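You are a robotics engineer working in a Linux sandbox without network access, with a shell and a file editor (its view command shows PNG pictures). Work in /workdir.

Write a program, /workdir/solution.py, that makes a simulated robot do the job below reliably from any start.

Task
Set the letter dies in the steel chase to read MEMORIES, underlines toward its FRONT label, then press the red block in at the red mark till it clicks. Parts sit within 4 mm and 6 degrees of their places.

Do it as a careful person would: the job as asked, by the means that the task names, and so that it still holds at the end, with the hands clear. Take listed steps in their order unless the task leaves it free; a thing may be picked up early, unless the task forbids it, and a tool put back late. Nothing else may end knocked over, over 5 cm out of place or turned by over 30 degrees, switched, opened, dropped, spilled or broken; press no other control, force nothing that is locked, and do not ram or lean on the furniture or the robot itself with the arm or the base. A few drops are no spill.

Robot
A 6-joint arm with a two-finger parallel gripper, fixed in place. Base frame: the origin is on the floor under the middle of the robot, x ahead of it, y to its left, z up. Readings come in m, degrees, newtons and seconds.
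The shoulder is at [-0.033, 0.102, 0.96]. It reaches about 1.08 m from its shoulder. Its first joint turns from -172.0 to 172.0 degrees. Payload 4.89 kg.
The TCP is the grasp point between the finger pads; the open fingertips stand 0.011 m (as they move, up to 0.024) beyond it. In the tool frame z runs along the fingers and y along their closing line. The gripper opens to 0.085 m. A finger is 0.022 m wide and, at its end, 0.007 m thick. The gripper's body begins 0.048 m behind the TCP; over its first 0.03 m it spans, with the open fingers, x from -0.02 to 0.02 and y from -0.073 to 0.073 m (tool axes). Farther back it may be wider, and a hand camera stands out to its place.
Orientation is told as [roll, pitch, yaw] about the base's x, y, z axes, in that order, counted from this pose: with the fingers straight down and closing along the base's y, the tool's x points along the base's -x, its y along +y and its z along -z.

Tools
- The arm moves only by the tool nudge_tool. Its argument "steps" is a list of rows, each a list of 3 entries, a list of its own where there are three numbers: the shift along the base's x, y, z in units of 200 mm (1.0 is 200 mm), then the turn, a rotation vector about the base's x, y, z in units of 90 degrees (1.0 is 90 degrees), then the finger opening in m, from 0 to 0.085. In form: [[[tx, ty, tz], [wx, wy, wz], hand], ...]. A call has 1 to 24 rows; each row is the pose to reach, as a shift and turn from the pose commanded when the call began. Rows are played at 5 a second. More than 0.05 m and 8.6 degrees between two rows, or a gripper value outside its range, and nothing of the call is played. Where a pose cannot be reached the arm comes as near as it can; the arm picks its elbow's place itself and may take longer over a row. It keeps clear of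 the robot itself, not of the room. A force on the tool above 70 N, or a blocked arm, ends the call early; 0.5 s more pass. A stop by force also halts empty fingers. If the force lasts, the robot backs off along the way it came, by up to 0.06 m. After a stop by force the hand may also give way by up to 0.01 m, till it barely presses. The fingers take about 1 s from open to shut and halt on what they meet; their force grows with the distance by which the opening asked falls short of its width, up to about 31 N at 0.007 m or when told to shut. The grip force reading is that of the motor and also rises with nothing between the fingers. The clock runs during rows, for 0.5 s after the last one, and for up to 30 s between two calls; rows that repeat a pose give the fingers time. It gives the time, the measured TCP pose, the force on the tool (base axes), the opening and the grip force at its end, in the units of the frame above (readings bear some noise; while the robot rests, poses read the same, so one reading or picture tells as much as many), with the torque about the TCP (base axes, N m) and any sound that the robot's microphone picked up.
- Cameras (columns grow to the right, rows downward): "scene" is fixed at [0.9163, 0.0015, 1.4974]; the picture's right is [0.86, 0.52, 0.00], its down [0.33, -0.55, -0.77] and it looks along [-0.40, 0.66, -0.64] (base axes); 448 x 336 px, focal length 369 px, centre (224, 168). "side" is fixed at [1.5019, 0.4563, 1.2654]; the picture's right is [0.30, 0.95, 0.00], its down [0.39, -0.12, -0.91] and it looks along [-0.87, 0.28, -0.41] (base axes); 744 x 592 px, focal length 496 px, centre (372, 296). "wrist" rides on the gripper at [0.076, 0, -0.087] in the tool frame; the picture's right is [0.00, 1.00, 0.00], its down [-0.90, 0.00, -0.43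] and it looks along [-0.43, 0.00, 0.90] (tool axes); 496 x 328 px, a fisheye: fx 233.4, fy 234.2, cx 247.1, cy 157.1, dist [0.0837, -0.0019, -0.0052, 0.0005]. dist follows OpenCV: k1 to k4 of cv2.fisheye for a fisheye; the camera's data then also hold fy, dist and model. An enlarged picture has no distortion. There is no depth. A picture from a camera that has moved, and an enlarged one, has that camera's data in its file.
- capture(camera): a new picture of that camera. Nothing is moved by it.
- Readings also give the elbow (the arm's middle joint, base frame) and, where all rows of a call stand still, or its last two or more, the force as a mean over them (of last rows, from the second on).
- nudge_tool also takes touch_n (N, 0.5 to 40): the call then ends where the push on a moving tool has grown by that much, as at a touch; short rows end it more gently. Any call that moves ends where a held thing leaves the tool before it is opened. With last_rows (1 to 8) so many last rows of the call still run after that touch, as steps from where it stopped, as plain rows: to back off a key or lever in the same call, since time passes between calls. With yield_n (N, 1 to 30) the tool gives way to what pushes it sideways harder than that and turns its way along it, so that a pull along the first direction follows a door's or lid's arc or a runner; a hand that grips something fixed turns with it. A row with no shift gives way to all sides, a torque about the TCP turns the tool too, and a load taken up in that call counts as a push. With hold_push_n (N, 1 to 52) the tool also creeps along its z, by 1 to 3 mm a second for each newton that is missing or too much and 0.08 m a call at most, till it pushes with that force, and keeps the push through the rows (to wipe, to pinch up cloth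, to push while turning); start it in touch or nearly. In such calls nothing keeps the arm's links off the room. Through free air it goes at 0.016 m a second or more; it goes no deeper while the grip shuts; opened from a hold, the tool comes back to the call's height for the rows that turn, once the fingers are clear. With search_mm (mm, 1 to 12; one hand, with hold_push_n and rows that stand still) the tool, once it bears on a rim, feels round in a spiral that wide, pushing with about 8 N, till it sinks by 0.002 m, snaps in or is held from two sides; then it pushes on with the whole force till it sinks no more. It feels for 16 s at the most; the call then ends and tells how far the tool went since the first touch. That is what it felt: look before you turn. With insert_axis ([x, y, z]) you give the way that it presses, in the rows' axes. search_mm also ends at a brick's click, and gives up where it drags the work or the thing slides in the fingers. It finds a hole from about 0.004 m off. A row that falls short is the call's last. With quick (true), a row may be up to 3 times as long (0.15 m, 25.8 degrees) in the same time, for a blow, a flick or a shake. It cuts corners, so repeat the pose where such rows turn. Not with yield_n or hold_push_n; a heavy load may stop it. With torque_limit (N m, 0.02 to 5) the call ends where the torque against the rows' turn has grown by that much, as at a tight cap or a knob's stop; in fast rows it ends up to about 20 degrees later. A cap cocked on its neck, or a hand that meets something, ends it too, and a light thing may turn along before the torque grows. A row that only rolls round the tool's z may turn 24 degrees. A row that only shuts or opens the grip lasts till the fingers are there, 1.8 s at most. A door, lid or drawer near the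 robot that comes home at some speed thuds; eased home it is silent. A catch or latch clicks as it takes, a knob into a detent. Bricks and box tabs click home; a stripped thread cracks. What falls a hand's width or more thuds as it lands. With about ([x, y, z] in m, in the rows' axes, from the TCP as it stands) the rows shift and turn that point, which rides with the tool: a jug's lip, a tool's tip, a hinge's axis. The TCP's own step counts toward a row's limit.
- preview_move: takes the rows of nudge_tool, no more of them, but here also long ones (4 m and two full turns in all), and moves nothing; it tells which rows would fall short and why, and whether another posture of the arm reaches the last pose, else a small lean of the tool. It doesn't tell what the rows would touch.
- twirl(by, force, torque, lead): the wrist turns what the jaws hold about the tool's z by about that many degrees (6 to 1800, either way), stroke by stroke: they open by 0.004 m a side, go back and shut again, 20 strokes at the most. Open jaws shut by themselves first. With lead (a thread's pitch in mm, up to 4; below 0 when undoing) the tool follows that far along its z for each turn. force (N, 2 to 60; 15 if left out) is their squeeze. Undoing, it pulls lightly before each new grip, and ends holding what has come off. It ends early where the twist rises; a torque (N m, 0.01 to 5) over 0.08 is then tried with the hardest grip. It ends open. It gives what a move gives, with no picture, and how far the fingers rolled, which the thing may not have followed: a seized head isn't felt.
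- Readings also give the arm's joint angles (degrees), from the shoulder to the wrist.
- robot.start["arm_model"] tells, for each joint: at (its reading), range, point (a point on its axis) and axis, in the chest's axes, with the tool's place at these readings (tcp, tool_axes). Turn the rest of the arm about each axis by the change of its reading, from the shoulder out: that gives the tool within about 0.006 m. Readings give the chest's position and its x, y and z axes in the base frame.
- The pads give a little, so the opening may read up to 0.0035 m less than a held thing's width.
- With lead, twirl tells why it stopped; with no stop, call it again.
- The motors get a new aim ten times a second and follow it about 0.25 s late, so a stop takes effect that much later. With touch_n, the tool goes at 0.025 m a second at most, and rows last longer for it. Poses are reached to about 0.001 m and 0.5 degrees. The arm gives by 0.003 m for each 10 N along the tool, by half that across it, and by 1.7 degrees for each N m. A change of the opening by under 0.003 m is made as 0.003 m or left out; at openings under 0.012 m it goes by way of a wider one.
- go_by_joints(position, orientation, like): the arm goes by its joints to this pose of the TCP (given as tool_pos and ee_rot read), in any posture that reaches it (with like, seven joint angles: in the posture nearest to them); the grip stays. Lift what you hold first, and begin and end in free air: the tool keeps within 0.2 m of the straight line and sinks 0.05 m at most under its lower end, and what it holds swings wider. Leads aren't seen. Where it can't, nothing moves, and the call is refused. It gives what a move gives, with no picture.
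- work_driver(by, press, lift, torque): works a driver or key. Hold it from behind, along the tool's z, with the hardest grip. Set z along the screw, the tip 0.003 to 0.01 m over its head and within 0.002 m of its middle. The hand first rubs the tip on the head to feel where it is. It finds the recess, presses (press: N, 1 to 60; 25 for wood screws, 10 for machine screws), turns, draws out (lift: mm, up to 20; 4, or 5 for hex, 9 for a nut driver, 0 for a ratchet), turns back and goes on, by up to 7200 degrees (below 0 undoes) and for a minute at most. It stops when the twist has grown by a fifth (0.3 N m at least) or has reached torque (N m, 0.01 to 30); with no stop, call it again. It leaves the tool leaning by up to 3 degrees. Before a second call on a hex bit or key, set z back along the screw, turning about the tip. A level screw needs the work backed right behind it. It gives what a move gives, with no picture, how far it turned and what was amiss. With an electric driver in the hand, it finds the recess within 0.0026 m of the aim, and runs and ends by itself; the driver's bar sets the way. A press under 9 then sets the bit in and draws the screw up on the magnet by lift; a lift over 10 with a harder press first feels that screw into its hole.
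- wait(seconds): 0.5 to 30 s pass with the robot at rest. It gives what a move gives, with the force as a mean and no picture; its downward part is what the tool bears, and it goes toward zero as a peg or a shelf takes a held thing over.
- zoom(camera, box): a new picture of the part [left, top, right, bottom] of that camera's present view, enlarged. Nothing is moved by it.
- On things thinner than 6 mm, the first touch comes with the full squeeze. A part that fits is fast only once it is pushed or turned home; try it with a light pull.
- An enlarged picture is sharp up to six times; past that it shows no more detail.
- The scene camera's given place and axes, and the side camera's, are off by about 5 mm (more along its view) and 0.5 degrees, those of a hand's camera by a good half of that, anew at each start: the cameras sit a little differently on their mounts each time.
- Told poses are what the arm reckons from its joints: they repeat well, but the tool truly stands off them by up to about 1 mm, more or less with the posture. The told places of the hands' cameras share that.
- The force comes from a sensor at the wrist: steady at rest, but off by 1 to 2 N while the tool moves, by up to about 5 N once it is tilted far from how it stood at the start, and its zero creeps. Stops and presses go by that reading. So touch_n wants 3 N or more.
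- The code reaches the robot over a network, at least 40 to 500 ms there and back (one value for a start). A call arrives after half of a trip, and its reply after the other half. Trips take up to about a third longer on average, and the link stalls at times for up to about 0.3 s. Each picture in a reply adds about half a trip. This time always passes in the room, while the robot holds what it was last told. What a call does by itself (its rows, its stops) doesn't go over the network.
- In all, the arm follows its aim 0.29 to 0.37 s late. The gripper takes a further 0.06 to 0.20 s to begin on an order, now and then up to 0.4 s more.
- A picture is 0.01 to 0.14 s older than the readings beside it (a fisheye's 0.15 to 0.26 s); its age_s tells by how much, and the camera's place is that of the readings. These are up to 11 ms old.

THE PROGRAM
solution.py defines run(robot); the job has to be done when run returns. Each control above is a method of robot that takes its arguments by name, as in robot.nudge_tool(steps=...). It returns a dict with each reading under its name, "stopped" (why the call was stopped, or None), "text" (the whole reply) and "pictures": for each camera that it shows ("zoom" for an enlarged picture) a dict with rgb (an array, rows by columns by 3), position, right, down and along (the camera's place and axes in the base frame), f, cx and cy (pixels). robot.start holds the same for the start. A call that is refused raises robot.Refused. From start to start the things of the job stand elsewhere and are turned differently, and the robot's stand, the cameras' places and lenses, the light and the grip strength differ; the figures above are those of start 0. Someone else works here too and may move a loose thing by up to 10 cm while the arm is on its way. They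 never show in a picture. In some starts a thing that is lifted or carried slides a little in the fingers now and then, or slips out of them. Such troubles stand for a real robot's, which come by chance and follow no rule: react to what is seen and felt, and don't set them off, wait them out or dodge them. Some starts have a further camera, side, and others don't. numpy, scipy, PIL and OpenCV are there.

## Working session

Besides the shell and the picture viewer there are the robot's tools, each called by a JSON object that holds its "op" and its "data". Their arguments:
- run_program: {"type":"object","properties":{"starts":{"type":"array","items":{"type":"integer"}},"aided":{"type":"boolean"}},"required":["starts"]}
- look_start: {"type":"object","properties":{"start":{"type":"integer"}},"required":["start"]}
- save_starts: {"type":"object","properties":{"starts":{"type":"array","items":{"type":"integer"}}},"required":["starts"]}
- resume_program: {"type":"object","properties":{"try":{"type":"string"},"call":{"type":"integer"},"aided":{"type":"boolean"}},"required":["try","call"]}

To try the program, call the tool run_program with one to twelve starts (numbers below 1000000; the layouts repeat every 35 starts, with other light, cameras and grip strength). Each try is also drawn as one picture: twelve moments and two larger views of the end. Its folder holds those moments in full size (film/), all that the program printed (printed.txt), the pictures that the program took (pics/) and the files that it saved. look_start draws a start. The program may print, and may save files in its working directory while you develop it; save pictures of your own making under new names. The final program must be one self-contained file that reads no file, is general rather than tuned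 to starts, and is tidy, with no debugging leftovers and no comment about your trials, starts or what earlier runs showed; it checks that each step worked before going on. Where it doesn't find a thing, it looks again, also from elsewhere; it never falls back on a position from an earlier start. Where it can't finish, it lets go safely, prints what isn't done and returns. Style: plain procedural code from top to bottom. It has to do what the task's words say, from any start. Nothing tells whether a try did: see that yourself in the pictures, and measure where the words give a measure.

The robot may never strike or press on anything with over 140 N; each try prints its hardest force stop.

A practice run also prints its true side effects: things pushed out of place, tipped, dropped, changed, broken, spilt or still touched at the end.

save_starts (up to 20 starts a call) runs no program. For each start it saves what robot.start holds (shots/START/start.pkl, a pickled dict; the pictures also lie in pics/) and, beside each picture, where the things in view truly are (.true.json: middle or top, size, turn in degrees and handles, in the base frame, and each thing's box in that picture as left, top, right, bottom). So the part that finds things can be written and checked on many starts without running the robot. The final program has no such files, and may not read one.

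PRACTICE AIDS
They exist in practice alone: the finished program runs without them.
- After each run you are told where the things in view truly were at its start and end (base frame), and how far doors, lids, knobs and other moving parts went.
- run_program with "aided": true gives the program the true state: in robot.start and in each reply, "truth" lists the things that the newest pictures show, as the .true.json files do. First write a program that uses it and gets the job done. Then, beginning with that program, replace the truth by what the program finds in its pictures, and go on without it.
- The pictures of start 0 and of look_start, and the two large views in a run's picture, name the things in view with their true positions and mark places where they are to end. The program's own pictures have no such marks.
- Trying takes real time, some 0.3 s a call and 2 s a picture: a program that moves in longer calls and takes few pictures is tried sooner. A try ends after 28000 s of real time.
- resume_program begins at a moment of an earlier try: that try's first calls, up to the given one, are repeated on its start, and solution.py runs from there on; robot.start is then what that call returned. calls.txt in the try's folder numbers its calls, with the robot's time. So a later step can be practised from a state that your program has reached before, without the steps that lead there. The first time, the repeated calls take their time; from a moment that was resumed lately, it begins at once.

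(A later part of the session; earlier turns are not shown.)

```bash
cd /workdir && cat src/1_model.py src/3_arm.py
```

```text
"""Sets the letter dies in the chase to read MEMORIES and locks them with the red block.

Lengths are in millimetres and angles in degrees; poses are 4 x 4 matrices in the base frame.
The chase's frame lies on the table under the middle of its slot, x in the reading direction
and the FRONT label toward -y. A part (die or block) has its frame at its middle, with the
axes of the chase once it is in place.
"""
import itertools

import cv2
import numpy as np
from numpy.linalg import inv, norm
from scipy import ndimage
from scipy.spatial.transform import Rotation

WORD = "MEMORIES"
BLOCK = "red block"
UNREAD = "fallen die"
X, Y, Z = np.eye(3)
FAR = 10000.0

PART_HALF = np.array([8.0, 11.0, 13.0])
FACE_Z = 13.7
PART_BOX = np.array([-PART_HALF, [*PART_HALF[:2], FACE_Z]])
BLOCK_CHAMFER, DIE_CHAMFER = 2.0, 0.6

CHASE_HALF = np.array([95.3, 31.2, 9.3])
FLOOR_Z, RIM_Z, LABEL_Z = 8.0, 18.1, 18.6
SLOT_END, SLOT_SIDE = 73.3, 11.35
LABEL = (-85.5, 85.5, -27.7, -14.5)
RED_MARK = (57.2, 73.15, -26.6, -15.65)
MARK_MIDDLE = np.array([65.15, -21.1, LABEL_Z])

FINGERTIP = 23.7  # beyond the TCP, with the fingers nearly shut
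WIDE = 85.0
TRAVEL_Z = 90.0  # of the TCP over the table
HAND_MARGIN = 2.2
REACH_MARGIN = 5.0
EDGE_GRIP_COST = 500.0
LEAST_GAIN = 50.0  # square millimetres of its colour that make a part count as seen
MOST_STEPS, MOST_TROUBLES = 120, 24

# The pale share (in ninths) of each square millimetre of the dies' faces.
LETTERS = "MEORIS"
FACE_ART = """
.............. .............. .............. .............. .............. ..............
.............. ..4444444444.. .............. .............. .....5993..... ....356653....
.1221....222.. ..9999999999.. ....356652.... .2999999974... .....5993..... ..2899999981..
.3997....9991. ..9986666666.. ..179999995... .29999999995.. .....5993..... ..8994236996..
.39991..39991. ..996......... ..7984125994.. .2993...1799.. .....5993..... .1995....675..
.39794..59791. ..996......... .2992....599.. .2993....3991. .....5993..... .1996.........
.39697..87791. ..9972222221.. .597.....1992. .2993....5991. .....5993..... ..7998531.....
.395691294791. ..9999999994.. .696......993. .19965556996.. .....5993..... ..179999984...
.395394591791. ..9998888883.. .696......993. .1999999995... .....5993..... ....25799996..
.39519677.791. ..996......... .498.....1992. .199644798.... .....5993..... ........38992.
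.395.6995.791. ..996......... .2993....698.. .1993..1995... .....5993..... .123.....3993.
.396.3992.791. ..996......... ..6995236993.. .1993...5992.. .....5993..... .5993....4992.
.395.198..791. ..99877777772. ...69999994... .1993....898.. .....5993..... .19997557998..
..1...11...1.. ..99999999993. ....245541.... .1883....3884. .....5993..... ..2899999971..
.............. ..33333333331. .............. .............. .....5993..... ....244431....
.............. .............. .............. .............. .............. ..............
.............. .............. .............. .............. .............. ..............
.277777777772. .277777777772. .277777777772. .277777777772. .277777777772. .277777777772.
.399999999993. .399999999993. .399999999993. .399999999993. .399999999993. .399999999993.
.............. .............. .............. .............. .............. ..............
"""
FACES = {
    letter: np.float32([list(map(int, row))
                        for row in FACE_ART.replace(".", "0").split()[k::len(LETTERS)]]) / 9
    for k, letter in enumerate(LETTERS)
}


# ---------------------------------------------------------------- geometry

def unit(vectors):
    return vectors / np.maximum(norm(vectors, axis=-1, keepdims=True), 1e-9)


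def frame(position=(0, 0, 0), turn=(0, 0, 0)):
    pose = np.eye(4)
    pose[:3, :3] = cv2.Rodrigues(np.radians(np.array(turn, float)))[0]
    pose[:3, 3] = position
    return pose


def frames(positions, turns):
    poses = np.tile(np.eye(4), (len(positions), 1, 1))
    poses[:, :3, :3] = Rotation.from_rotvec(turns, degrees=True).as_matrix()
    poses[:, :3, 3] = positions
    return poses


def apply(pose, points):
    return np.asarray(points) @ pose[:3, :3].T + pose[:3, 3]


def turned(pose, pivot, turn):
    return frame(pivot, turn) @ frame(-pivot) @ pose


def turn_between(first, second):
    return Rotation.from_matrix(second[:3, :3] @ first[:3, :3].T).as_rotvec(degrees=True)


def heading(vector):
    return np.degrees(np.arctan2(vector[1], vector[0]))


def angle(first, second):
    return np.degrees(np.arccos(np.clip(unit(first) @ unit(second), -1, 1)))


def grid(xs, ys, zs):
    return np.array(list(itertools.product(xs, ys, zs)), float)


def rectangle(left, right, front, back, z):
    return np.array([[left, front, z], [right, front, z], [right, back, z], [left, back, z]])


def sides(corners):
    return np.stack([corners, np.roll(corners, -1, axis=0)], axis=1)


def placed(pose, boxes):
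    """Boxes, given by two corners in a pose's frame, each as its middle and three half edges."""
    halves = np.abs(boxes[:, 1] - boxes[:, 0])[:, :, None] / 2 * pose[:3, :3].T
    return np.concatenate([apply(pose, boxes.mean(axis=1, keepdims=True)), halves], axis=1)


def least_gap(first, second):
    """The least gap between two sets of placed boxes, by their separating axes."""
    first, second = np.broadcast_arrays(first[:, None], second[None])
    edges = np.concatenate([first[:, :, 1:], second[:, :, 1:]], axis=2)
    crossed = np.cross(edges[:, :, :3].repeat(3, axis=2), edges[:, :, [3, 4, 5] * 3])
    axes = unit(np.concatenate([edges, crossed], axis=2))
    apart = np.abs((axes * (first - second)[:, :, :1]).sum(axis=3))
    return (apart - np.abs(axes @ edges.swapaxes(2, 3)).sum(axis=3)).max(axis=2).min()


def chase_boxes():
    x, y, _ = CHASE_HALF
    walls = np.array([[[-x, SLOT_SIDE, 0], [x, y, RIM_Z]], [[SLOT_END, -y, 0], [x, y, RIM_Z]]])
    return np.concatenate([walls, walls * [-1, -1, 1], [[[-x, -y, 0], [x, y, FLOOR_Z]]]])


def chase_edges():
    x, y, _ = CHASE_HALF
    outlines = [rectangle(*LABEL, LABEL_Z), rectangle(*RED_MARK, LABEL_Z),
                rectangle(-SLOT_END, SLOT_END, -SLOT_SIDE, SLOT_SIDE, RIM_Z),
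                rectangle(-x, x, -y, y, RIM_Z)]
    return np.concatenate([sides(outline) for outline in outlines])


def part_corners(kind):
    """Three rings of corners: the foot, the upper end of its chamfer, and the head."""
    x, y, z = PART_HALF
    cut = BLOCK_CHAMFER if kind == BLOCK else DIE_CHAMFER
    return np.array([rectangle(cut - x, x - cut, cut - y, y - cut, -z),
                     rectangle(-x, x, -y, y, cut - z), rectangle(-x, x, -y, y, z)])


def part_edges(kind, eye):
    """The edges of a part that are seen from a point in its own frame."""
    corners = part_corners(kind).reshape(-1, 3)
    faces = [[3, 2, 1, 0], [8, 9, 10, 11]]
    faces += [[ring + k, ring + (k + 1) % 4, ring + 4 + (k + 1) % 4, ring + 4 + k]
              for ring in (0, 4) for k in range(4)]
    pairs = set()
    for face in faces:
        a, b, c = corners[face[:3]]
        if np.cross(b - a, c - b) @ (eye - a) > 0:
            pairs |= {tuple(sorted(pair)) for pair in zip(face, face[1:] + face[:1])}
    return corners[np.array(sorted(pairs))]


def solve(residuals, spread, rounds=3):
    """Robust least squares near zero; spread is each unknown's likely size (0 fixes it)."""
    spread = np.array(spread, float)
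    free = spread > 0
    prior = 1 / spread[free] ** 2
    values = np.zeros(len(spread))
    for _ in range(rounds):
        misfit = residuals(values)
        slopes = np.array([(residuals(values + step) - misfit) / 0.15
                           for step in 0.15 * np.eye(len(spread))[free]])
        weighted = slopes / (1 + (misfit / 2) ** 2)
        values[free] -= np.linalg.solve(weighted @ slopes.T + np.diag(prior),
                                        weighted @ misfit + prior * values[free])
    return values


def adjusted(pose, values):
    return pose @ frame(values[:3], values[3:])


# ---------------------------------------------------------------- the arm

def measure_arm(start):
    """The few measures of the arm that decide what it reaches."""
    model = start["arm_model"]
    points, axes = 1000 * np.array(model["point"]), np.array(model["axis"])
    links = np.diff(points[[1, 3, 4]], axis=0)
    return dict(base=1000 * np.array(start["chest position"]) + points[0],
                offset=(points[6] - points[0]) @ axes[1],
                span=norm(np.cross(links, axes[1]), axis=1).sum(),
                link=abs((points[6] - points[5]) @ axes[5]),
                hand=(1000 * np.array(model["tcp"]) - points[5]) @ axes[6],
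                twist=min(np.abs(model["range"][6])) - 4)


def wrist(arm, position, approach):
    """The end of the forearm and the way of the link that leads from it to the hand."""
    joint = position - arm["hand"] * approach
    out = joint - arm["base"]
    swing = np.radians(heading(out)) - np.arcsin(min(arm["offset"] / norm(out[:2]), 1))
    link = unit(np.cross(approach, [-np.sin(swing), np.cos(swing), 0]))
    return joint - arm["link"] * link, link


def twist_of(arm, tool):
    """The angle of the last joint at a pose of the tool."""
    _, link = wrist(arm, tool[:3, 3], tool[:3, 2])
    return heading([-link @ tool[:3, 0], link @ tool[:3, 1]])


def tool_by_twist(arm, position, approach, twist):
    _, link = wrist(arm, position, approach)
    tool = frame(position)
    tool[:3, :3] = np.column_stack([-link, np.cross(link, approach), approach])
    return tool @ frame(turn=twist * Z)


def tool_by_yaw(position, yaw, tilt=0):
    """Fingers down, the camera looking toward yaw; a tilt above zero raises the camera."""
    return frame(position, yaw * Z) @ frame(turn=(180 + tilt) * Y)


def reaches(arm, tool, margin=REACH_MARGIN):
    forearm, _ = wrist(arm, tool[:3, 3], tool[:3, 2])
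    return norm(forearm - arm["base"]) <= arm["span"] - margin


def within_reach(arm, tool, pivot, axis=None):
    """Leans the hand about a pivot toward the robot until the arm reaches it."""
    axis = unit(np.cross(pivot - arm["base"], Z)) if axis is None else axis
    for lean in range(50):
        if reaches(arm, turned(tool, pivot, lean * axis)):
            return turned(tool, pivot, lean * axis)
    raise RuntimeError("a place is out of reach")


def note(job, reply):
    turn = Rotation.from_euler("xyz", reply["ee_rot"], degrees=True).as_rotvec(degrees=True)
    job["tool"] = frame(1000 * np.array(reply["tool_pos"]), turn) @ frame(turn=180 * Y)
    job["width"] = 1000 * reply["width"]
    job["clicks"] += "click" in reply["text"] or "snap" in reply["text"]


def in_hand(job):
    return dict(job["held"], pose=job["tool"] @ job["held"]["pose"])


def play(job, poses, **options):
    """Plays poses as rows. They count from the measured pose, which takes out its error."""
    rows = [[((pose - job["tool"])[:3, 3] / 200).tolist(),
             (turn_between(job["tool"], pose) / 90).tolist(), job["opening"] / 1000]
            for pose in poses]
    reply = job["robot"].nudge_tool(steps=rows, **options)
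    note(job, reply)
    if job["held"] and job["width"] < 10:
        job["held"] = None
        raise RuntimeError("a part has slipped out of the fingers")
    return reply["stopped"]


def way_between(arm, start, goal, pace):
    """Poses from start to goal that keep the last joint within its range."""
    ends = np.array([[*pose[:3, 3], *pose[:3, 2], twist_of(arm, pose)] for pose in (start, goal)])
    ends[1, 6] = np.clip(ends[1, 6], -arm["twist"] - 2, arm["twist"] + 2)
    for count in itertools.count(int(norm((goal - start)[:3, 3]) / pace) + 1):
        way = [tool_by_twist(arm, state[:3], unit(state[3:6]), state[6])
               for state in np.linspace(*ends, count + 1)]
        if all(norm(turn_between(a, b)) < 8 for a, b in zip(way, way[1:])):
            return way[1:]


def move(job, *goals, pace=40, rest=0, touch=None):
    """Moves through the goals. With touch (N), tells whether a touch ended the move."""
    way = []
    for start, goal in zip((job["tool"], *goals), goals):
        way += way_between(job["arm"], start, goal, pace)
    way += way[-1:] * rest
    options = dict(touch_n=touch) if touch else {}
    for first in range(0, len(way), 20):
        lead_in = way_between(job["arm"], job["tool"], way[first], 48)
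        stopped = play(job, (lead_in + way[first + 1:first + 20])[:24], **options)
        if stopped and touch:
            return True
        if stopped:
            raise RuntimeError(f"a move was stopped ({stopped})")
    return False


def set_fingers(job, opening):
    job["opening"] = opening
    play(job, [job["tool"]])


def raised(job, tool):
    """The pose at travelling height above a pose."""
    tool = frame(max(job["chase"][2, 3] + TRAVEL_Z - tool[2, 3], 0) * Z) @ tool
    return within_reach(job["arm"], tool, apply(tool, FINGERTIP * Z))


def travel(job, goal, rest=1):
    """Goes up, across and down to a pose in free air."""
    over = [raised(job, pose) for pose in (job["tool"], goal)
            if pose[2, 3] < job["chase"][2, 3] + TRAVEL_Z - 2]
    move(job, *over, goal, rest=rest)
    if norm((goal - job["tool"])[:3, 3]) > 4:
        move(job, goal, rest=rest)


def hand_boxes(opening):
    """The hand in the tool's frame as boxes, each by two corners; the camera comes last."""
    inner, tip = opening / 2, FINGERTIP - 13 * (opening / WIDE) ** 3
    finger = np.array([[[-11, inner, tip - 38], [11, inner + 7.5, tip]],
                       [[-8, inner + 7, tip - 40], [8, inner + 13.3, tip - 5.5]],
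                       [[-18, inner + 2, -48], [18, inner + 36, tip - 36]]])
    body = np.array([[[-20, -73, -78], [20, 73, -48]], [[58, -20, -115], [100, 20, -75]]])
    return np.concatenate([finger, finger * [1, -1, 1], body])


def obstacles(job, part=None):
    """The table, the chase and all parts but the given one, as placed boxes."""
    fixed = np.array([[[-FAR, -FAR, -100], [FAR, FAR, 0]], CHASE_HALF * [[-1, -1, 0], [1, 1, 2]]])
    boxes = [placed(job["chase"], fixed)]
    for other in job["parts"]:
        box = PART_BOX if other["kind"] in FACES else 15 * np.sign(PART_BOX)
        if other is not part:
            boxes.append(placed(other["pose"], box[None]))
    return np.concatenate(boxes)


def clearance(boxes, tool, opening):
    return least_gap(boxes, placed(tool, hand_boxes(opening)))
```

```bash
cd /workdir && cat src/4_look.py; cat src/9_debug.py
```

```text
# ---------------------------------------------------------------- looking

def zoom(job, camera, pixel, half):
    size = np.array(job["robot"].start["pictures"][camera]["rgb"].shape[1::-1])
    half = int(np.clip(half, 36, size.min() // 2))
    u, v = (int(value) for value in np.clip(pixel, half, size - half))
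    reply = job["robot"].zoom(camera=camera, box=[u - half, v - half, u + half, v + half])
    view = make_view(reply["pictures"]["zoom"], job["mount"] if camera == "wrist" else frame())
    if camera == "wrist":
        hand = [apply(job["tool"], grid(*box.T)) for box in hand_boxes(job["width"])[:-1]]
        view["hidden"] += silhouette(view, hand + solids_of([in_hand(job)] if job["held"] else []))
    return view


def look(job, target, radius):
    """An enlarged picture of a place, taken from where the hand is."""
    lens = dict(job["lens"], pose=job["tool"] @ job["eye"] @ job["mount"])
    return zoom(job, "wrist", project(lens, target), radius * pixels_per_mm(lens, target))


def aim_camera(job, target, distance, yaw, tilt=0):
    """Points the wrist camera at a place, or as far out toward it as the arm gets."""
    arm = job["arm"]
    out = (target - arm["base"]) * [1, 1, 0]
    target = target - unit(out) * max(norm(out) - arm["span"] - arm["hand"], 0)
    tool = tool_by_yaw(target, yaw, tilt) @ frame(-apply(job["eye"], distance * Z))
    if not job["held"]:
        job["opening"] = WIDE
    travel(job, within_reach(arm, tool, target))


def bench(job):
    """The chase's frame, turned half round if need be so that y leads away from the robot."""
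    chase = job["chase"]
    return chase @ frame(turn=180 * Z * (chase[:3, 1] @ (chase[:3, 3] - job["arm"]["base"]) < 0))


def over_chase(job, point, margin=0):
    return all(np.abs(apply(inv(job["chase"]), point)[:2]) < CHASE_HALF[:2] + margin)


def on_chase(job):
    return [part for part in job["parts"] if over_chase(job, part["pose"][:3, 3])]


def off_chase(job):
    return [part for part in job["parts"] if not over_chase(job, part["pose"][:3, 3])]


def chase_in(view, height, leeway):
    """The chase's pose if a view shows it on a table of about this height, or else None."""
    score, pose = spot_chase(view, height, leeway)
    if score < 0.7:
        return None
    mark, fits = apply(pose, MARK_MIDDLE), []
    for stretch, yaw in itertools.product(np.linspace(-0.24, 0.24, 17), (0, 2.5, -2.5)):
        guess = frame(stretch * (mark - view["pose"][:3, 3])) @ turned(pose, mark, yaw * Z)
        if abs(guess[2, 3] - height) < leeway + 5:
            fits.append(fit_edges([view], guess, None, [20, 20, 20, 0, 0, 3], (3, 3, 2, 1.5)))
    pose, met = max(fits, key=lambda fit: fit[1])
    return pose if met > 0.62 else None


def scan_for_chase(job, camera):
    """Goes through a camera's view in enlarged tiles, from the middle outward."""
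    picture = job["robot"].start["pictures"][camera]
    middle, half = np.array(picture["rgb"].shape[1::-1]) / 2, max(picture["f"] / 4, 80)
    spans = [np.linspace(half - size, size - half, 2 * int(size / half - 0.2) + 1)
             for size in middle]
    for offset in sorted(itertools.product(*spans), key=lambda at: np.hypot(at[0], at[1] - 10)):
        pose = chase_in(zoom(job, camera, middle + offset, half), job["home"][2] - 330, 230)
        if pose is not None and norm(pose[:3, 3] - job["arm"]["base"]) < 1.4 * job["arm"]["span"]:
            yield pose


def chase_sightings(job):
    """Where the fixed cameras see the chase, and then the wrist camera from several sides."""
    for camera in ("scene", "side"):
        if camera in job["robot"].start["pictures"]:
            yield from scan_for_chase(job, camera)
    for turn in (0, 50, -50, 100, -100):
        yaw = heading(job["home"] - job["arm"]["base"]) + turn
        move(job, tool_by_yaw(job["home"], yaw, -20), rest=1)
        yield from scan_for_chase(job, "wrist")


def feel_chase(job):
    """Corrects the chase's height by a light touch on its nearer end; tells whether it is there."""
    x = min((-87, 87), key=lambda x: norm(apply(job["chase"], x * X) - job["arm"]["base"]))
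    job["opening"] = 0
    for _ in range(3):
        travel(job, fingertips_at(job, x, -7, RIM_Z + 22), rest=3)
        touched = move(job, fingertips_at(job, x, -7, RIM_Z - 14), pace=2, touch=5)
        error = (job["tool"] - fingertips_at(job, x, -7, RIM_Z))[2, 3]
        move(job, raised(job, job["tool"]), pace=15)
        if touched and abs(error) < 9:
            job["chase"] = frame(error * Z) @ job["chase"]
            return True
    return False


def find_chase(job):
    """Finds the chase, then measures it and the wrist camera's mounting from all round."""
    for job["chase"] in chase_sightings(job):
        # The hand keeps its height until its own camera has borne the sighting out.
        aloft = 1.2 * (job["home"][2] - job["chase"][2, 3]) + 30
        views, poses = [], []
        for turn, tilt, distance in ((0, -10, aloft), (75, 0, 220), (20, -22, 200),
                                     (-40, 8, 220), (-100, 0, 220)):
            middle = apply(job["chase"], LABEL_Z * Z)
            aim_camera(job, middle, distance, heading(bench(job)[:3, 1]) + turn, tilt)
            view = look(job, middle, 110 if views else 150)
            pose = chase_in(view, job["chase"][2, 3], 15 if views else 60)
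            if pose is not None:
                job["chase"] = pose
                views.append(view)
                poses.append(pose)
            elif not views:
                break
        if len(views) >= 4:
            _, job["chase"], met = fit_mount(views, poses, poses[0], 10)
            if met > 0.7 and feel_chase(job):
                job["mount"], job["chase"], _ = fit_mount(views, poses, job["chase"], 0)
                return
    raise RuntimeError("the chase is not to be found")


def relocate_chase(job, pose):
    """Enters a new pose for the chase and, with it, for all that is on it."""
    for part in on_chase(job):
        part["pose"] = pose @ inv(job["chase"]) @ part["pose"]
    job["chase"] = pose


def track_chase(job, view):
    """Brings the chase's pose up to date; tells whether it is seen where it was."""
    view = dict(view, hidden=view["hidden"] + silhouette(view, solids_of(job["parts"])))
    pose, met = fit_edges([view], job["chase"], None, [0.3, 0.3, 0, 0, 0, 0.1], (2, 1))
    if met > 0.45:
        relocate_chase(job, pose)
    return met > 0.45


def refind_chase(job, view):
    """Seeks the chase anywhere on the table in a view."""
    pose = chase_in(view, job["chase"][2, 3], 10)
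    if pose is not None:
        pose[:3, 3] = at_height(view, project(view, pose[:3, 3]), job["chase"][2, 3])
        relocate_chase(job, pose)


def view_chase(job, turn, tilt):
    """A close view of the whole chase, which is sought from farther off if it has moved."""
    for distance in (215, 330, 215):
        middle, yaw = apply(job["chase"], LABEL_Z * Z), heading(bench(job)[:3, 1]) + turn
        ahead = 55 if job["held"] else 20
        aim_camera(job, apply(frame(middle, yaw * Z), ahead * X), distance, yaw, tilt)
        view = look(job, middle, distance - 105)
        if not track_chase(job, view):
            refind_chase(job, view)
        elif distance < 300:
            return view
    raise RuntimeError("the chase is no longer where it was")


def free_colour(job, view, kind):
    """A kind's colour in a view, without the red mark and the dies that were read."""
    if kind == BLOCK:
        known = [apply(job["chase"], rectangle(*np.add(RED_MARK, [-1, 1, -1, 1]), LABEL_Z))]
    else:
        known = solids_of([die for die in job["parts"] if die["kind"] in FACES])
    view = dict(view, hidden=view["hidden"] + silhouette(view, known))
    return view, colour_mask(view, kind) & (view["hidden"] == 0)


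def with_votes(job, view, kind):
    """A view with the depth of what is known, and each pixel's vote for or against a kind."""
    boxes = [(job["chase"], box) for box in chase_boxes()]
    boxes += [(die["pose"], PART_BOX) for die in job["parts"] if die["kind"] in FACES]
    masked, colour = free_colour(job, view, kind)
    glaring = (view["rgb"][..., 0] > 240) & ~colour
    votes = np.float32((2.0 * colour - 1) * ((masked["hidden"] == 0) & ~glaring))
    return dict(view, depth=np.min([box_depth(view, *box) for box in boxes], axis=0),
                votes=blurred(votes, pixels_per_mm(view, job["chase"][:3, 3])))


def apart(first, second):
    return norm((first["pose"] - second["pose"])[:2, 3])


def enter(job, part):
    """Puts a part on the list in place of whatever loose part was known there."""
    job["parts"] = [other for other in job["parts"] if "seat" in other
                    or apart(other, part) > (12 if other["kind"] in FACES else 20)] + [part]


def forget(job, part):
    job["parts"] = [other for other in job["parts"] if other is not part]


def doubt(job, part):
    """How often a part was looked for in vain at this one's place."""
    return sum(apart(missed, part) < 25 for missed in job["misses"])


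def rough_parts(job, view):
    """The rough places on the table of the block and of dies that show no letter."""
    fringe = np.pad(view["hidden"][3:-3, 3:-3], 3, constant_values=1)
    fringe = cv2.dilate(fringe, np.ones((9, 9))) > 0
    parts = []
    for kind in (BLOCK, UNREAD):
        for blob, pixel in blobs_of(free_colour(job, view, kind)[1]):
            middle = at_height(view, pixel, job["chase"][2, 3] + 11)
            sight = apply(inv(view["pose"]), middle)
            area = blob.sum() * sight[2] ** 3 / norm(sight) / view["f"] ** 2
            x, y, _ = apply(inv(bench(job)), middle)
            if 200 < area < 1200 and abs(x) < 400 and -380 < y < 200 and not (blob & fringe).any():
                parts.append(dict(kind=kind, pose=frame(middle)))
    dies = [die for die in job["parts"] if die["kind"] in FACES]
    return [part for part in parts if all(apart(part, die) > 13 for die in dies)]


def list_parts(job, target, radius):
    """Enters the parts that are seen on the table round a point."""
    view = look(job, target, 0.8 * radius)
    view["hidden"] += silhouette(view, solids_of(on_chase(job)))
    middle = np.append(target[:2], job["chase"][2, 3] + PART_HALF[2] + FACE_Z)
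    for die in read_dies(view, middle, radius):
        if not over_chase(job, die["pose"][:3, 3], 5):
            enter(job, die)
    for part in rough_parts(job, view):
        if not over_chase(job, part["pose"][:3, 3]):
            enter(job, part)


def dies_in_row(job):
    """The dies in the slot, from its start, as far as they spell the word."""
    seated = sorted((part for part in job["parts"] if "seat" in part), key=lambda die: die["seat"])
    row = []
    for die, letter in zip(seated, WORD):
        if die["kind"] != letter:
            break
        row.append(die)
    return row


def read_chase(job, view):
    """Enters the dies that show their letters on the chase; those in the slot get a seat."""
    for die in read_dies(view, apply(job["chase"], (FLOOR_Z + PART_HALF[2] + FACE_Z) * Z), 100):
        local = inv(job["chase"]) @ die["pose"]
        if all(np.abs(local[:2, 3]) < [SLOT_END - 6, 1.3]) and angle(local[:3, 0], X) < 5:
            die["seat"] = local[0, 3]
        if over_chase(job, die["pose"][:3, 3]) and seat_is_free(job, die):
            enter(job, die)


def seat_is_free(job, die):
    return all(apart(die, other) > 12 for other in job["parts"] if "seat" in other)


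def find_strays(job, views):
    """The block, and a die that shows no letter, if they are seen on the chase or by it."""
    strays = []
    for kind in (BLOCK, UNREAD):
        poses, gain = search_solid([with_votes(job, view, kind) for view in views], kind,
                                   job["chase"], 28 * Z, CHASE_HALF + 18)
        stray = dict(kind=kind, pose=poses[0])
        if gain > LEAST_GAIN and doubt(job, stray) < 2:
            strays.append(stray)
    return strays


def check_row(job, thorough=False):
    """Enters what is in and on the chase; from three sides if that isn't just the known row."""
    before, views = on_chase(job), []
    for turn, tilt in ((0, 0), (60, -10), (-60, -10)):
        views.append(view_chase(job, turn, tilt))
        if len(views) == 1:
            job["parts"] = off_chase(job)
        read_chase(job, views[-1])
        if len(dies_in_row(job)) == len(on_chase(job)) >= len(before) and not thorough:
            return
    # A die that is no longer read keeps its seat only if a stray part lies on top of it.
    unseen = [die for die in before if "seat" in die and seat_is_free(job, die)]
    job["parts"] += unseen
    strays = find_strays(job, views)
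    gone = [die for die in unseen
            if not any(apart(stray, die) < 24 and (stray["pose"] - die["pose"])[2, 3] > 11
                       for stray in strays)]
    for die in gone:
        forget(job, die)
    for stray in find_strays(job, views) if gone else strays:
        enter(job, stray)


def survey(job):
    """Looks at the chase, then over the table from place after place until all parts are found."""
    check_row(job, thorough=True)
    job["parts"] = [part for part in job["parts"] if over_chase(job, part["pose"][:3, 3], 15)]
    for x, y, turn in ((0, -50, 0), (-190, -40, 90), (190, -40, -90), (0, 90, 0),
                       (0, -200, 0), (120, -120, -45), (-120, -120, 45)):
        yaw = heading(bench(job)[:3, 1]) + turn
        station = frame(apply(bench(job), [x, y, 0]), yaw * Z)
        for aside in (0, 230, -230):
            kinds = [part["kind"] for part in job["parts"]
                     if part["kind"] in FACES or not doubt(job, part)]
            if BLOCK in kinds and len(kinds) - kinds.count(BLOCK) >= len(WORD):
                return
            if not aside:
                aim_camera(job, station[:3, 3], 320, yaw)
            list_parts(job, apply(station, [-65, aside, 0]), 170)


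def inspect_solid(job, kind, middle):
    """Measures a part that may lie any way up, from several sides; None if it isn't there."""
    stations = [(110, -5, 0), (45, -10, 0), (0, 0, 72), (-45, -10, 0), (-110, -5, 0)]
    chase, views = job["chase"], []
    for turn, tilt, ahead in stations if over_chase(job, middle, 25) else stations[1:-1]:
        yaw = heading(middle - job["arm"]["base"]) + turn
        aim_camera(job, apply(frame(middle, yaw * Z), ahead * X), 190, yaw, tilt)
        views.append(with_votes(job, look(job, middle, 48), kind))
    leeway = np.array([20, 20, 30])
    poses, gain = search_solid(views, kind, chase, apply(inv(chase), middle), leeway)
    if gain < LEAST_GAIN:
        return None
    _, pose = max((fit_solid(views, kind, chase, pose) for pose in poses), key=lambda fit: fit[0])
    return dict(kind=kind, pose=pose)


def inspect(job, part, yaw):
    """Measures a part from close by, by its letter or else by its shape."""
    middle = part["pose"][:3, 3]
    forget(job, part)
    if part["kind"] != BLOCK and not over_chase(job, middle, 5):
        aim_camera(job, middle, 195, yaw)
        list_parts(job, middle, 86)
        for die in job["parts"]:
            leeway = 25 if die["kind"] == part["kind"] else 13
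            if die["kind"] in FACES and apart(die, part) < leeway:
                return die
    found = inspect_solid(job, BLOCK if part["kind"] == BLOCK else UNREAD, middle)
    if not found:
        job["misses"].append(part)
        raise RuntimeError(f"the {part['kind']} is no longer where it was")
    enter(job, found)
    return found


def measure_held(job):
    """Measures how the held part sits in the fingers, and gives the view."""
    kind, tool = job["held"]["kind"], job["tool"]
    expected = tool @ job["held"]["pose"]
    view = look(job, expected[:3, 3], 42)
    bare = dict(view, hidden=0 * view["hidden"])
    closing = np.abs(job["held"]["pose"][1, :3]).round()
    # One picture shows depth poorly, so a part counts as slid only where that fits much better.
    pose, _ = fit_edges([bare], expected, kind, [0.3, 0.3, 0, 0, 0, 0], (1.2, 0.7))
    askew = abs((pose - expected)[:3, 3] @ tool[:3, 0])
    fits = [(support(bare, kind, pose) + 0.3 - 0.22 * askew, pose)]
    for drop, pitch in itertools.product(range(-4, 13, 2), range(-24, 25, 8)):
        pose = frame(-drop * Z) @ expected @ frame(turn=pitch * closing)
        for turning in (0, 6):
            pose, _ = fit_edges([bare], pose, kind, [0.05, 0.05, 3, *turning * closing], (1.5, 0.7))
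            turn = norm(turn_between(pose, expected))
            fits.append((support(bare, kind, pose) - 0.07 * np.sqrt(turn), pose))
    job["held"]["pose"] = inv(tool) @ max(fits, key=lambda fit: fit[0])[1]
    return view




# DEBUG
import time as _t
_J={}
def _p(pose,ref=None):
    if pose is None: return None
    q=pose if ref is None else inv(ref)@pose
    return f"{np.round(q[:3,3],1).tolist()} {np.round(Rotation.from_matrix(q[:3,:3]).as_euler('xyz',degrees=True),1).tolist()}"
def _wrap(name,fmt):
    f=globals()[name]
    def g(*a,**k):
        t0=_t.process_time(); r=f(*a,**k); s=fmt(a,k,r)
        if s: print(f"[{_J.get('n',0)} {_J.get('t',0)}s] {name} {s} cpu {_t.process_time()-t0:.1f}")
        return r
    globals()[name]=g
import warnings; warnings.filterwarnings('ignore',message='Gimbal')
_note=note
def note(job,reply):
    _J['job']=job; _J['t']=reply['time']; _J['r']=reply; _note(job,reply)
    if 'n' not in _J:
        _J['n']=0; rb=job['robot']
        class P:
            def __getattr__(s,k):
                v=getattr(rb,k)
                if k in('start','Refused'): return v
                def c(**kw):
                    r=v(**kw); _J['n']+=1; _J['truth']=r.get('truth'); return r
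                return c
        job['robot']=P()
    for l in reply['text'].split('\n'):
        if not l.startswith(('time','tool_pos','ee_rot','wrist_','mean force','width','gripper_f','joint','elbow','chest')) and 'changed by as much' not in l and 'stops so far' not in l: print('   TEXT',_J['n'],l)
def _pl(a,k,r):
    if k:
        j=a[0]; return f"{k} stop={bool(r)} tool {_p(j['tool']@frame(turn=180*Y),j['chase'])} F {np.round(np.array(_J['r']['wrist_force'])@j['chase'][:3,:3],1).tolist()}"+(f" part {_p(j['tool']@j['held']['pose'],j['chase'])}" if j['held'] else '')
_wrap('play',_pl)
_wrap('spot_chase',lambda a,k,r:f"{r[0]:.2f} {_p(r[1])}")
_wrap('fit_edges',lambda a,k,r:f"{a[2]} met {r[1]:.2f} {_p(r[0])}" if a[2] is None and a[3][0]!=20 and r[1]<.7 else '')
_wrap('chase_in',lambda a,k,r:_p(r) and f"{_p(r)} met {fit_edges([a[0]],r,None,[20,1,1,0,0,1],(1.5,))[1]:.2f}")
_wrap('fit_mount',lambda a,k,r:f"{_p(r[0])} {_p(r[1])} {r[2]:.2f}")
_wrap('feel_chase',lambda a,k,r:f"{r} {_p(a[0]['chase'])}")
_wrap('slide_chase',lambda a,k,r:f"goal {_p(a[1])} now {_p(a[0]['chase'])}")
_wrap('search_solid',lambda a,k,r:f"{a[1]} n={len(a[0])} {r[1]:.0f} {_p(r[0][0],a[2])}")
_wrap('inspect_solid',lambda a,k,r:f"{a[1]} {r and _p(r['pose'],a[0]['chase'])}")
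_wrap('survey',lambda a,k,r:str([(p['kind'],np.round(p['pose'][:2,3]).tolist(),round(heading(p['pose'][:3,0]))) for p in a[0]['parts'] if 'seat' not in p]))
_wrap('check_row',lambda a,k,r:str([(p['kind'],_p(p['pose'],a[0]['chase'])) for p in sorted(a[0]['parts'],key=lambda p:p.get('seat',99)) if over_chase(a[0],p['pose'][:3,3])][-2:])+f" row {len(dies_in_row(a[0]))}")
_wrap('choose_grip',lambda a,k,r:f"{a[1]['kind']} {_p(a[1]['pose'])} -> "+(f"grip {_p(r['grip']@frame(turn=180*Y))} w{r['width']} o{r['opening']} goal {_p(r['goal'],a[0]['chase'])}" if r else 'None'))
_wrap('set_fingers',lambda a,k,r:a[1]==0 and f"{a[0]['width']:.1f}")
_wrap('measure_held',lambda a,k,r:f"{_p(frame(turn=180*Y)@a[0]['held']['pose'])}")
import sys as _s, copy as _c, pickle as _pk
_L=[]; _zoom=zoom
def zoom(job,*a):
    v=_zoom(job,*a); f=_s._getframe(1); names=[]
    while f and len(names)<8: names.append(f.f_code.co_name); f=f.f_back
    loc=_s._getframe(1).f_locals
    _L.append(dict(n=_J['n'],truth=_J.get('truth'),case=_J.get('case'),who=names,target=loc.get('target'),job=_c.deepcopy({k:x for k,x in job.items() if k not in('robot','lens')}),
        view={k:x for k,x in v.items() if k not in('rgb','hidden','depth')},jpg=cv2.imencode('.jpg',np.uint8(v['rgb'])[...,::-1],[cv2.IMWRITE_JPEG_QUALITY,98,cv2.IMWRITE_JPEG_SAMPLING_FACTOR,0x111111])[1],hid=cv2.imencode('.png',np.uint8(v['hidden']))[1]))
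    return v
_run=run
def run(robot):
    try: _run(robot)
    finally: _pk.dump(_L,open('looks.pkl','wb'))
_print=print; _OUT=[]
def print(*a):
    s=' '.join(map(str,a)); _OUT.append(s)
    if not s.startswith('['): _print(_J.get('n'),s)
_run2=run
def run(robot):
    if 'wrist' not in robot.start.get('pictures',{}):
        robot.nudge_tool(steps=[[[-.08*k,-.08*k,.09*k],[0,0,0],.085] for k in range(1,12)]); robot.start.update(robot.nudge_tool(steps=[[[-.12*k,-.01*k,0],[0,0,0],.085] for k in range(1,12)]))
        robot.start['pictures']={c:robot.capture(camera=c)['pictures'][c] for c in('wrist','scene')}
    try: _run2(robot)
    finally: open('log.txt','w').write('\n'.join(_OUT)+'\n')
```

```bash
cd /workdir && for d in runs/029_*; do echo == $d; grep -E "slide_chase|touch_n': 35" $d/log.txt | cut -c1-220 | head -12; done
```

```text
== runs/029_start2461
[291 599.5s] play {'touch_n': 35} stop=False tool [-0.1, -3.8, 31.2] [-0.0, -13.8, 90.2] F [-1.9, 14.6, 7.4] cpu 0.0
[297 606.6s] slide_chase goal [749.4, 605.6, 760.7] [0.0, 0.0, -64.2] now [755.6, 608.3, 760.7] [0.0, 0.0, -63.9] cpu 2.2
[363 760.0s] play {'touch_n': 35} stop=False tool [-1.1, -5.1, 23.4] [0.1, -3.2, 89.5] F [-0.8, -15.2, 3.5] cpu 0.0
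[373 776.6s] slide_chase goal [794.4, 627.4, 760.7] [0.0, 0.0, -64.2] now [789.9, 625.8, 760.7] [0.0, 0.0, -64.2] cpu 9.9
[376 790.4s] play {'touch_n': 35} stop=False tool [0.3, -43.0, 22.0] [-0.1, -3.0, 89.9] F [-0.1, -14.6, 1.9] cpu 0.0
[386 806.6s] slide_chase goal [794.4, 627.4, 760.7] [0.0, 0.0, -64.2] now [789.8, 625.5, 760.7] [0.0, 0.0, -64.2] cpu 9.5
[389 820.3s] play {'touch_n': 35} stop=False tool [-0.3, -42.7, 22.5] [0.0, -3.4, 89.9] F [-0.7, -13.3, 2.4] cpu 0.0
[399 836.6s] slide_chase goal [794.4, 627.4, 760.7] [0.0, 0.0, -64.2] now [790.1, 625.8, 760.7] [0.0, 0.0, -64.2] cpu 9.3
[402 850.1s] play {'touch_n': 35} stop=False tool [0.2, -43.0, 22.8] [-0.2, -3.4, 89.9] F [0.1, -16.1, 2.9] cpu 0.0
[412 866.2s] slide_chase goal [794.4, 627.4, 760.7] [0.0, 0.0, -64.2] now [789.9, 625.6, 760.7] [0.0, 0.0, -64.2] cpu 8.9
[415 879.5s] play {'touch_n': 35} stop=False tool [-0.2, -42.8, 21.4] [-0.3, -2.8, 89.9] F [0.2, -16.1, 2.9] cpu 0.0
[425 895.6s] slide_chase goal [794.4, 627.4, 760.7] [0.0, 0.0, -64.2] now [790.2, 625.7, 760.7] [0.0, 0.0, -64.2] cpu 9.6
== runs/029_start2499
[216 467.1s] play {'touch_n': 35} stop=False tool [0.5, -7.2, 32.3] [-0.3, -14.5, 89.7] F [-0.2, 17.5, 7.7] cpu 0.0
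[217 469.6s] play {'touch_n': 35} stop=False tool [0.1, -32.0, 24.7] [0.2, -8.3, 90.1] F [-1.0, 18.2, 7.4] cpu 0.0
[223 477.2s] slide_chase goal [729.6, 599.9, 760.1] [0.0, 0.0, -48.1] now [730.7, 601.7, 760.1] [0.0, 0.0, -47.9] cpu 2.1
[272 603.2s] play {'touch_n': 35} stop=False tool [0.6, 4.7, 23.4] [0.2, -3.6, 89.6] F [-0.0, -16.4, 4.9] cpu 0.0
[273 605.5s] play {'touch_n': 35} stop=False tool [0.8, 31.2, 22.5] [-0.2, -6.6, 89.3] F [-0.7, -9.0, 5.3] cpu 0.0
[287 627.8s] slide_chase goal [785.5, 650.0, 760.1] [0.0, 0.0, -48.1] now [787.3, 651.1, 760.1] [0.0, 0.0, -48.5] cpu 11.0
== runs/029_start2533
[165 350.3s] play {'touch_n': 35} stop=False tool [-0.7, 11.4, 26.3] [0.1, -1.3, 89.9] F [0.6, 12.4, 0.9] cpu 0.0
[173 362.0s] slide_chase goal [748.0, 534.7, 760.8] [0.0, 0.0, -26.9] now [748.8, 539.2, 760.8] [0.0, 0.0, -26.9] cpu 2.9
[222 482.3s] play {'touch_n': 35} stop=False tool [2.5, -16.8, 24.2] [0.0, 0.4, 89.6] F [-0.1, -13.8, 3.8] cpu 0.0
[236 504.0s] slide_chase goal [763.8, 565.9, 760.8] [0.0, 0.0, -26.9] now [761.0, 560.7, 760.8] [0.0, 0.0, -27.0] cpu 9.9
[239 517.8s] play {'touch_n': 35} stop=False tool [0.1, -41.6, 23.0] [-0.1, 0.3, 89.8] F [-1.7, -15.1, 2.0] cpu 0.0
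[253 540.0s] slide_chase goal [763.8, 565.9, 760.8] [0.0, 0.0, -26.9] now [760.9, 560.6, 760.8] [0.0, 0.0, -27.0] cpu 10.2
[256 553.9s] play {'touch_n': 35} stop=False tool [0.2, -41.6, 22.7] [-0.2, 0.5, 89.9] F [-1.4, -14.4, 2.0] cpu 0.0
[270 575.4s] slide_chase goal [763.8, 565.9, 760.8] [0.0, 0.0, -26.9] now [760.6, 560.5, 760.8] [0.0, 0.0, -27.0] cpu 10.0
[273 589.5s] play {'touch_n': 35} stop=False tool [0.8, -39.7, 22.7] [-0.3, 0.5, 90.2] F [-1.3, -12.3, 1.7] cpu 0.0
[283 606.9s] slide_chase goal [763.8, 565.9, 760.8] [0.0, 0.0, -26.9] now [761.7, 562.0, 760.8] [0.0, 0.0, -26.6] cpu 10.3
[286 621.7s] play {'touch_n': 35} stop=False tool [-0.1, -41.5, 23.3] [-0.1, 0.3, 89.8] F [-0.8, -11.0, 1.2] cpu 0.0
[296 639.0s] slide_chase goal [763.8, 565.9, 760.8] [0.0, 0.0, -26.9] now [761.9, 561.9, 760.8] [0.0, 0.0, -26.6] cpu 10.1
== runs/029_start2574
[207 408.5s] play {'touch_n': 35} stop=False tool [-0.0, 22.1, 27.1] [-0.1, -5.9, 90.2] F [-0.2, 14.2, 3.3] cpu 0.0
[213 415.2s] slide_chase goal [786.0, 505.5, 760.8] [0.0, 0.0, -42.8] now [790.2, 509.8, 760.8] [0.0, 0.0, -42.7] cpu 1.8
[263 529.2s] play {'touch_n': 35} stop=False tool [-0.1, -27.4, 24.1] [0.1, 0.5, 89.8] F [0.8, -15.3, 1.7] cpu 0.0
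[277 548.8s] slide_chase goal [803.0, 523.9, 760.8] [0.0, 0.0, -42.8] now [800.3, 520.1, 760.8] [0.0, 0.0, -42.9] cpu 9.5
[280 561.6s] play {'touch_n': 35} stop=False tool [-0.7, -42.0, 23.5] [-0.0, 0.5, 90.0] F [-1.9, -13.1, 0.7] cpu 0.0
[290 577.3s] slide_chase goal [803.0, 523.9, 760.8] [0.0, 0.0, -42.8] now [800.1, 520.2, 760.8] [0.0, 0.0, -43.1] cpu 9.7
[293 590.8s] play {'touch_n': 35} stop=False tool [-0.2, -41.8, 24.1] [0.1, 0.4, 90.2] F [-0.7, -13.4, 2.4] cpu 0.0
[303 606.5s] slide_chase goal [803.0, 523.9, 760.8] [0.0, 0.0, -42.8] now [800.1, 520.1, 760.8] [0.0, 0.0, -43.1] cpu 9.9
[306 620.6s] play {'touch_n': 35} stop=False tool [0.6, -41.6, 23.3] [-0.1, 0.2, 90.2] F [-1.3, -11.8, 0.9] cpu 0.0
[320 640.2s] slide_chase goal [803.0, 523.9, 760.8] [0.0, 0.0, -42.8] now [800.0, 520.0, 760.8] [0.0, 0.0, -43.1] cpu 10.7
[323 654.1s] play {'touch_n': 35} stop=False tool [-0.5, -41.5, 23.1] [0.1, 0.5, 90.2] F [-0.6, -14.8, 1.0] cpu 0.0
[333 670.0s] slide_chase goal [803.0, 523.9, 760.8] [0.0, 0.0, -42.8] now [800.3, 520.1, 760.8] [0.0, 0.0, -43.1] cpu 10.0
== runs/029_start2615
[323 617.2s] play {'touch_n': 35} stop=False tool [-0.0, 21.2, 27.1] [-0.1, -6.9, 90.2] F [1.2, 13.8, 3.2] cpu 0.0
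[329 623.6s] slide_chase goal [736.6, 575.8, 760.9] [0.0, 0.0, -41.7] now [740.0, 580.3, 760.9] [0.0, 0.0, -41.7] cpu 1.8
[361 704.4s] play {'touch_n': 35} stop=False tool [0.9, -26.5, 23.7] [-0.3, 0.4, 90.7] F [1.3, -13.3, 5.0] cpu 0.0
[371 720.0s] slide_chase goal [753.2, 594.4, 760.9] [0.0, 0.0, -41.7] now [750.6, 592.6, 760.9] [0.0, 0.0, -41.3] cpu 9.8
[374 733.4s] play {'touch_n': 35} stop=False tool [0.1, -42.7, 23.2] [-0.1, 0.2, 90.1] F [0.3, -10.0, 2.9] cpu 0.0
[384 749.1s] slide_chase goal [753.2, 594.4, 760.9] [0.0, 0.0, -41.7] now [750.2, 592.4, 760.9] [0.0, 0.0, -41.1] cpu 9.9
[387 762.5s] play {'touch_n': 35} stop=False tool [0.2, -42.3, 23.0] [0.2, 0.3, 89.8] F [0.4, -9.2, 3.2] cpu 0.0
[397 777.9s] slide_chase goal [753.2, 594.4, 760.9] [0.0, 0.0, -41.7] now [750.4, 592.2, 760.9] [0.0, 0.0, -41.1] cpu 8.9
[400 790.7s] play {'touch_n': 35} stop=False tool [0.4, -42.1, 23.6] [0.2, 0.0, 90.1] F [0.8, -9.8, 3.6] cpu 0.0
[410 806.0s] slide_chase goal [753.2, 594.4, 760.9] [0.0, 0.0, -41.7] now [750.0, 592.1, 760.9] [0.0, 0.0, -41.4] cpu 9.1
[413 819.0s] play {'touch_n': 35} stop=False tool [0.0, -42.2, 23.8] [0.4, 0.1, 89.8] F [1.1, -10.1, 2.0] cpu 0.0
[423 834.5s] slide_chase goal [753.2, 594.4, 760.9] [0.0, 0.0, -41.7] now [750.2, 592.1, 760.9] [0.0, 0.0, -41.1] cpu 9.0
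== runs/029_start2636
[266 541.5s] play {'touch_n': 35} stop=False tool [1.2, -3.4, 30.7] [0.0, -14.1, 89.8] F [0.1, 17.2, 5.2] cpu 0.0
[272 548.7s] slide_chase goal [749.8, 605.7, 760.4] [0.0, 0.0, -64.1] now [756.1, 608.8, 760.4] [0.0, 0.0, -64.2] cpu 2.0
[339 705.9s] play {'touch_n': 35} stop=False tool [-1.0, -5.1, 24.0] [0.0, -3.3, 90.0] F [0.4, -18.2, 5.1] cpu 0.0
[353 726.5s] slide_chase goal [794.8, 627.5, 760.4] [0.0, 0.0, -64.1] now [789.4, 625.8, 760.4] [0.0, 0.0, -64.0] cpu 10.6
[356 740.5s] play {'touch_n': 35} stop=False tool [-0.3, -41.1, 22.5] [-0.2, -3.4, 90.0] F [1.0, -13.5, 1.9] cpu 0.0
[366 757.0s] slide_chase goal [794.8, 627.5, 760.4] [0.0, 0.0, -64.1] now [790.7, 626.6, 760.4] [0.0, 0.0, -63.8] cpu 10.2
[369 771.1s] play {'touch_n': 35} stop=False tool [0.6, -42.5, 22.5] [-0.2, -3.1, 89.8] F [0.2, -12.3, 1.6] cpu 0.0
[379 787.6s] slide_chase goal [794.8, 627.5, 760.4] [0.0, 0.0, -64.1] now [791.2, 626.7, 760.4] [0.0, 0.0, -63.9] cpu 9.3
[382 800.7s] play {'touch_n': 35} stop=False tool [0.4, -43.1, 22.1] [-0.1, -3.4, 89.9] F [0.9, -11.9, 2.1] cpu 0.0
[392 816.9s] slide_chase goal [794.8, 627.5, 760.4] [0.0, 0.0, -64.1] now [791.0, 626.6, 760.4] [0.0, 0.0, -63.8] cpu 8.8
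[395 829.7s] play {'touch_n': 35} stop=False tool [-0.0, -42.9, 22.5] [-0.0, -3.7, 89.8] F [-0.7, -8.9, 0.2] cpu 0.0
[405 845.9s] slide_chase goal [794.8, 627.5, 760.4] [0.0, 0.0, -64.1] now [791.0, 626.6, 760.4] [0.0, 0.0, -63.8] cpu 8.8
```

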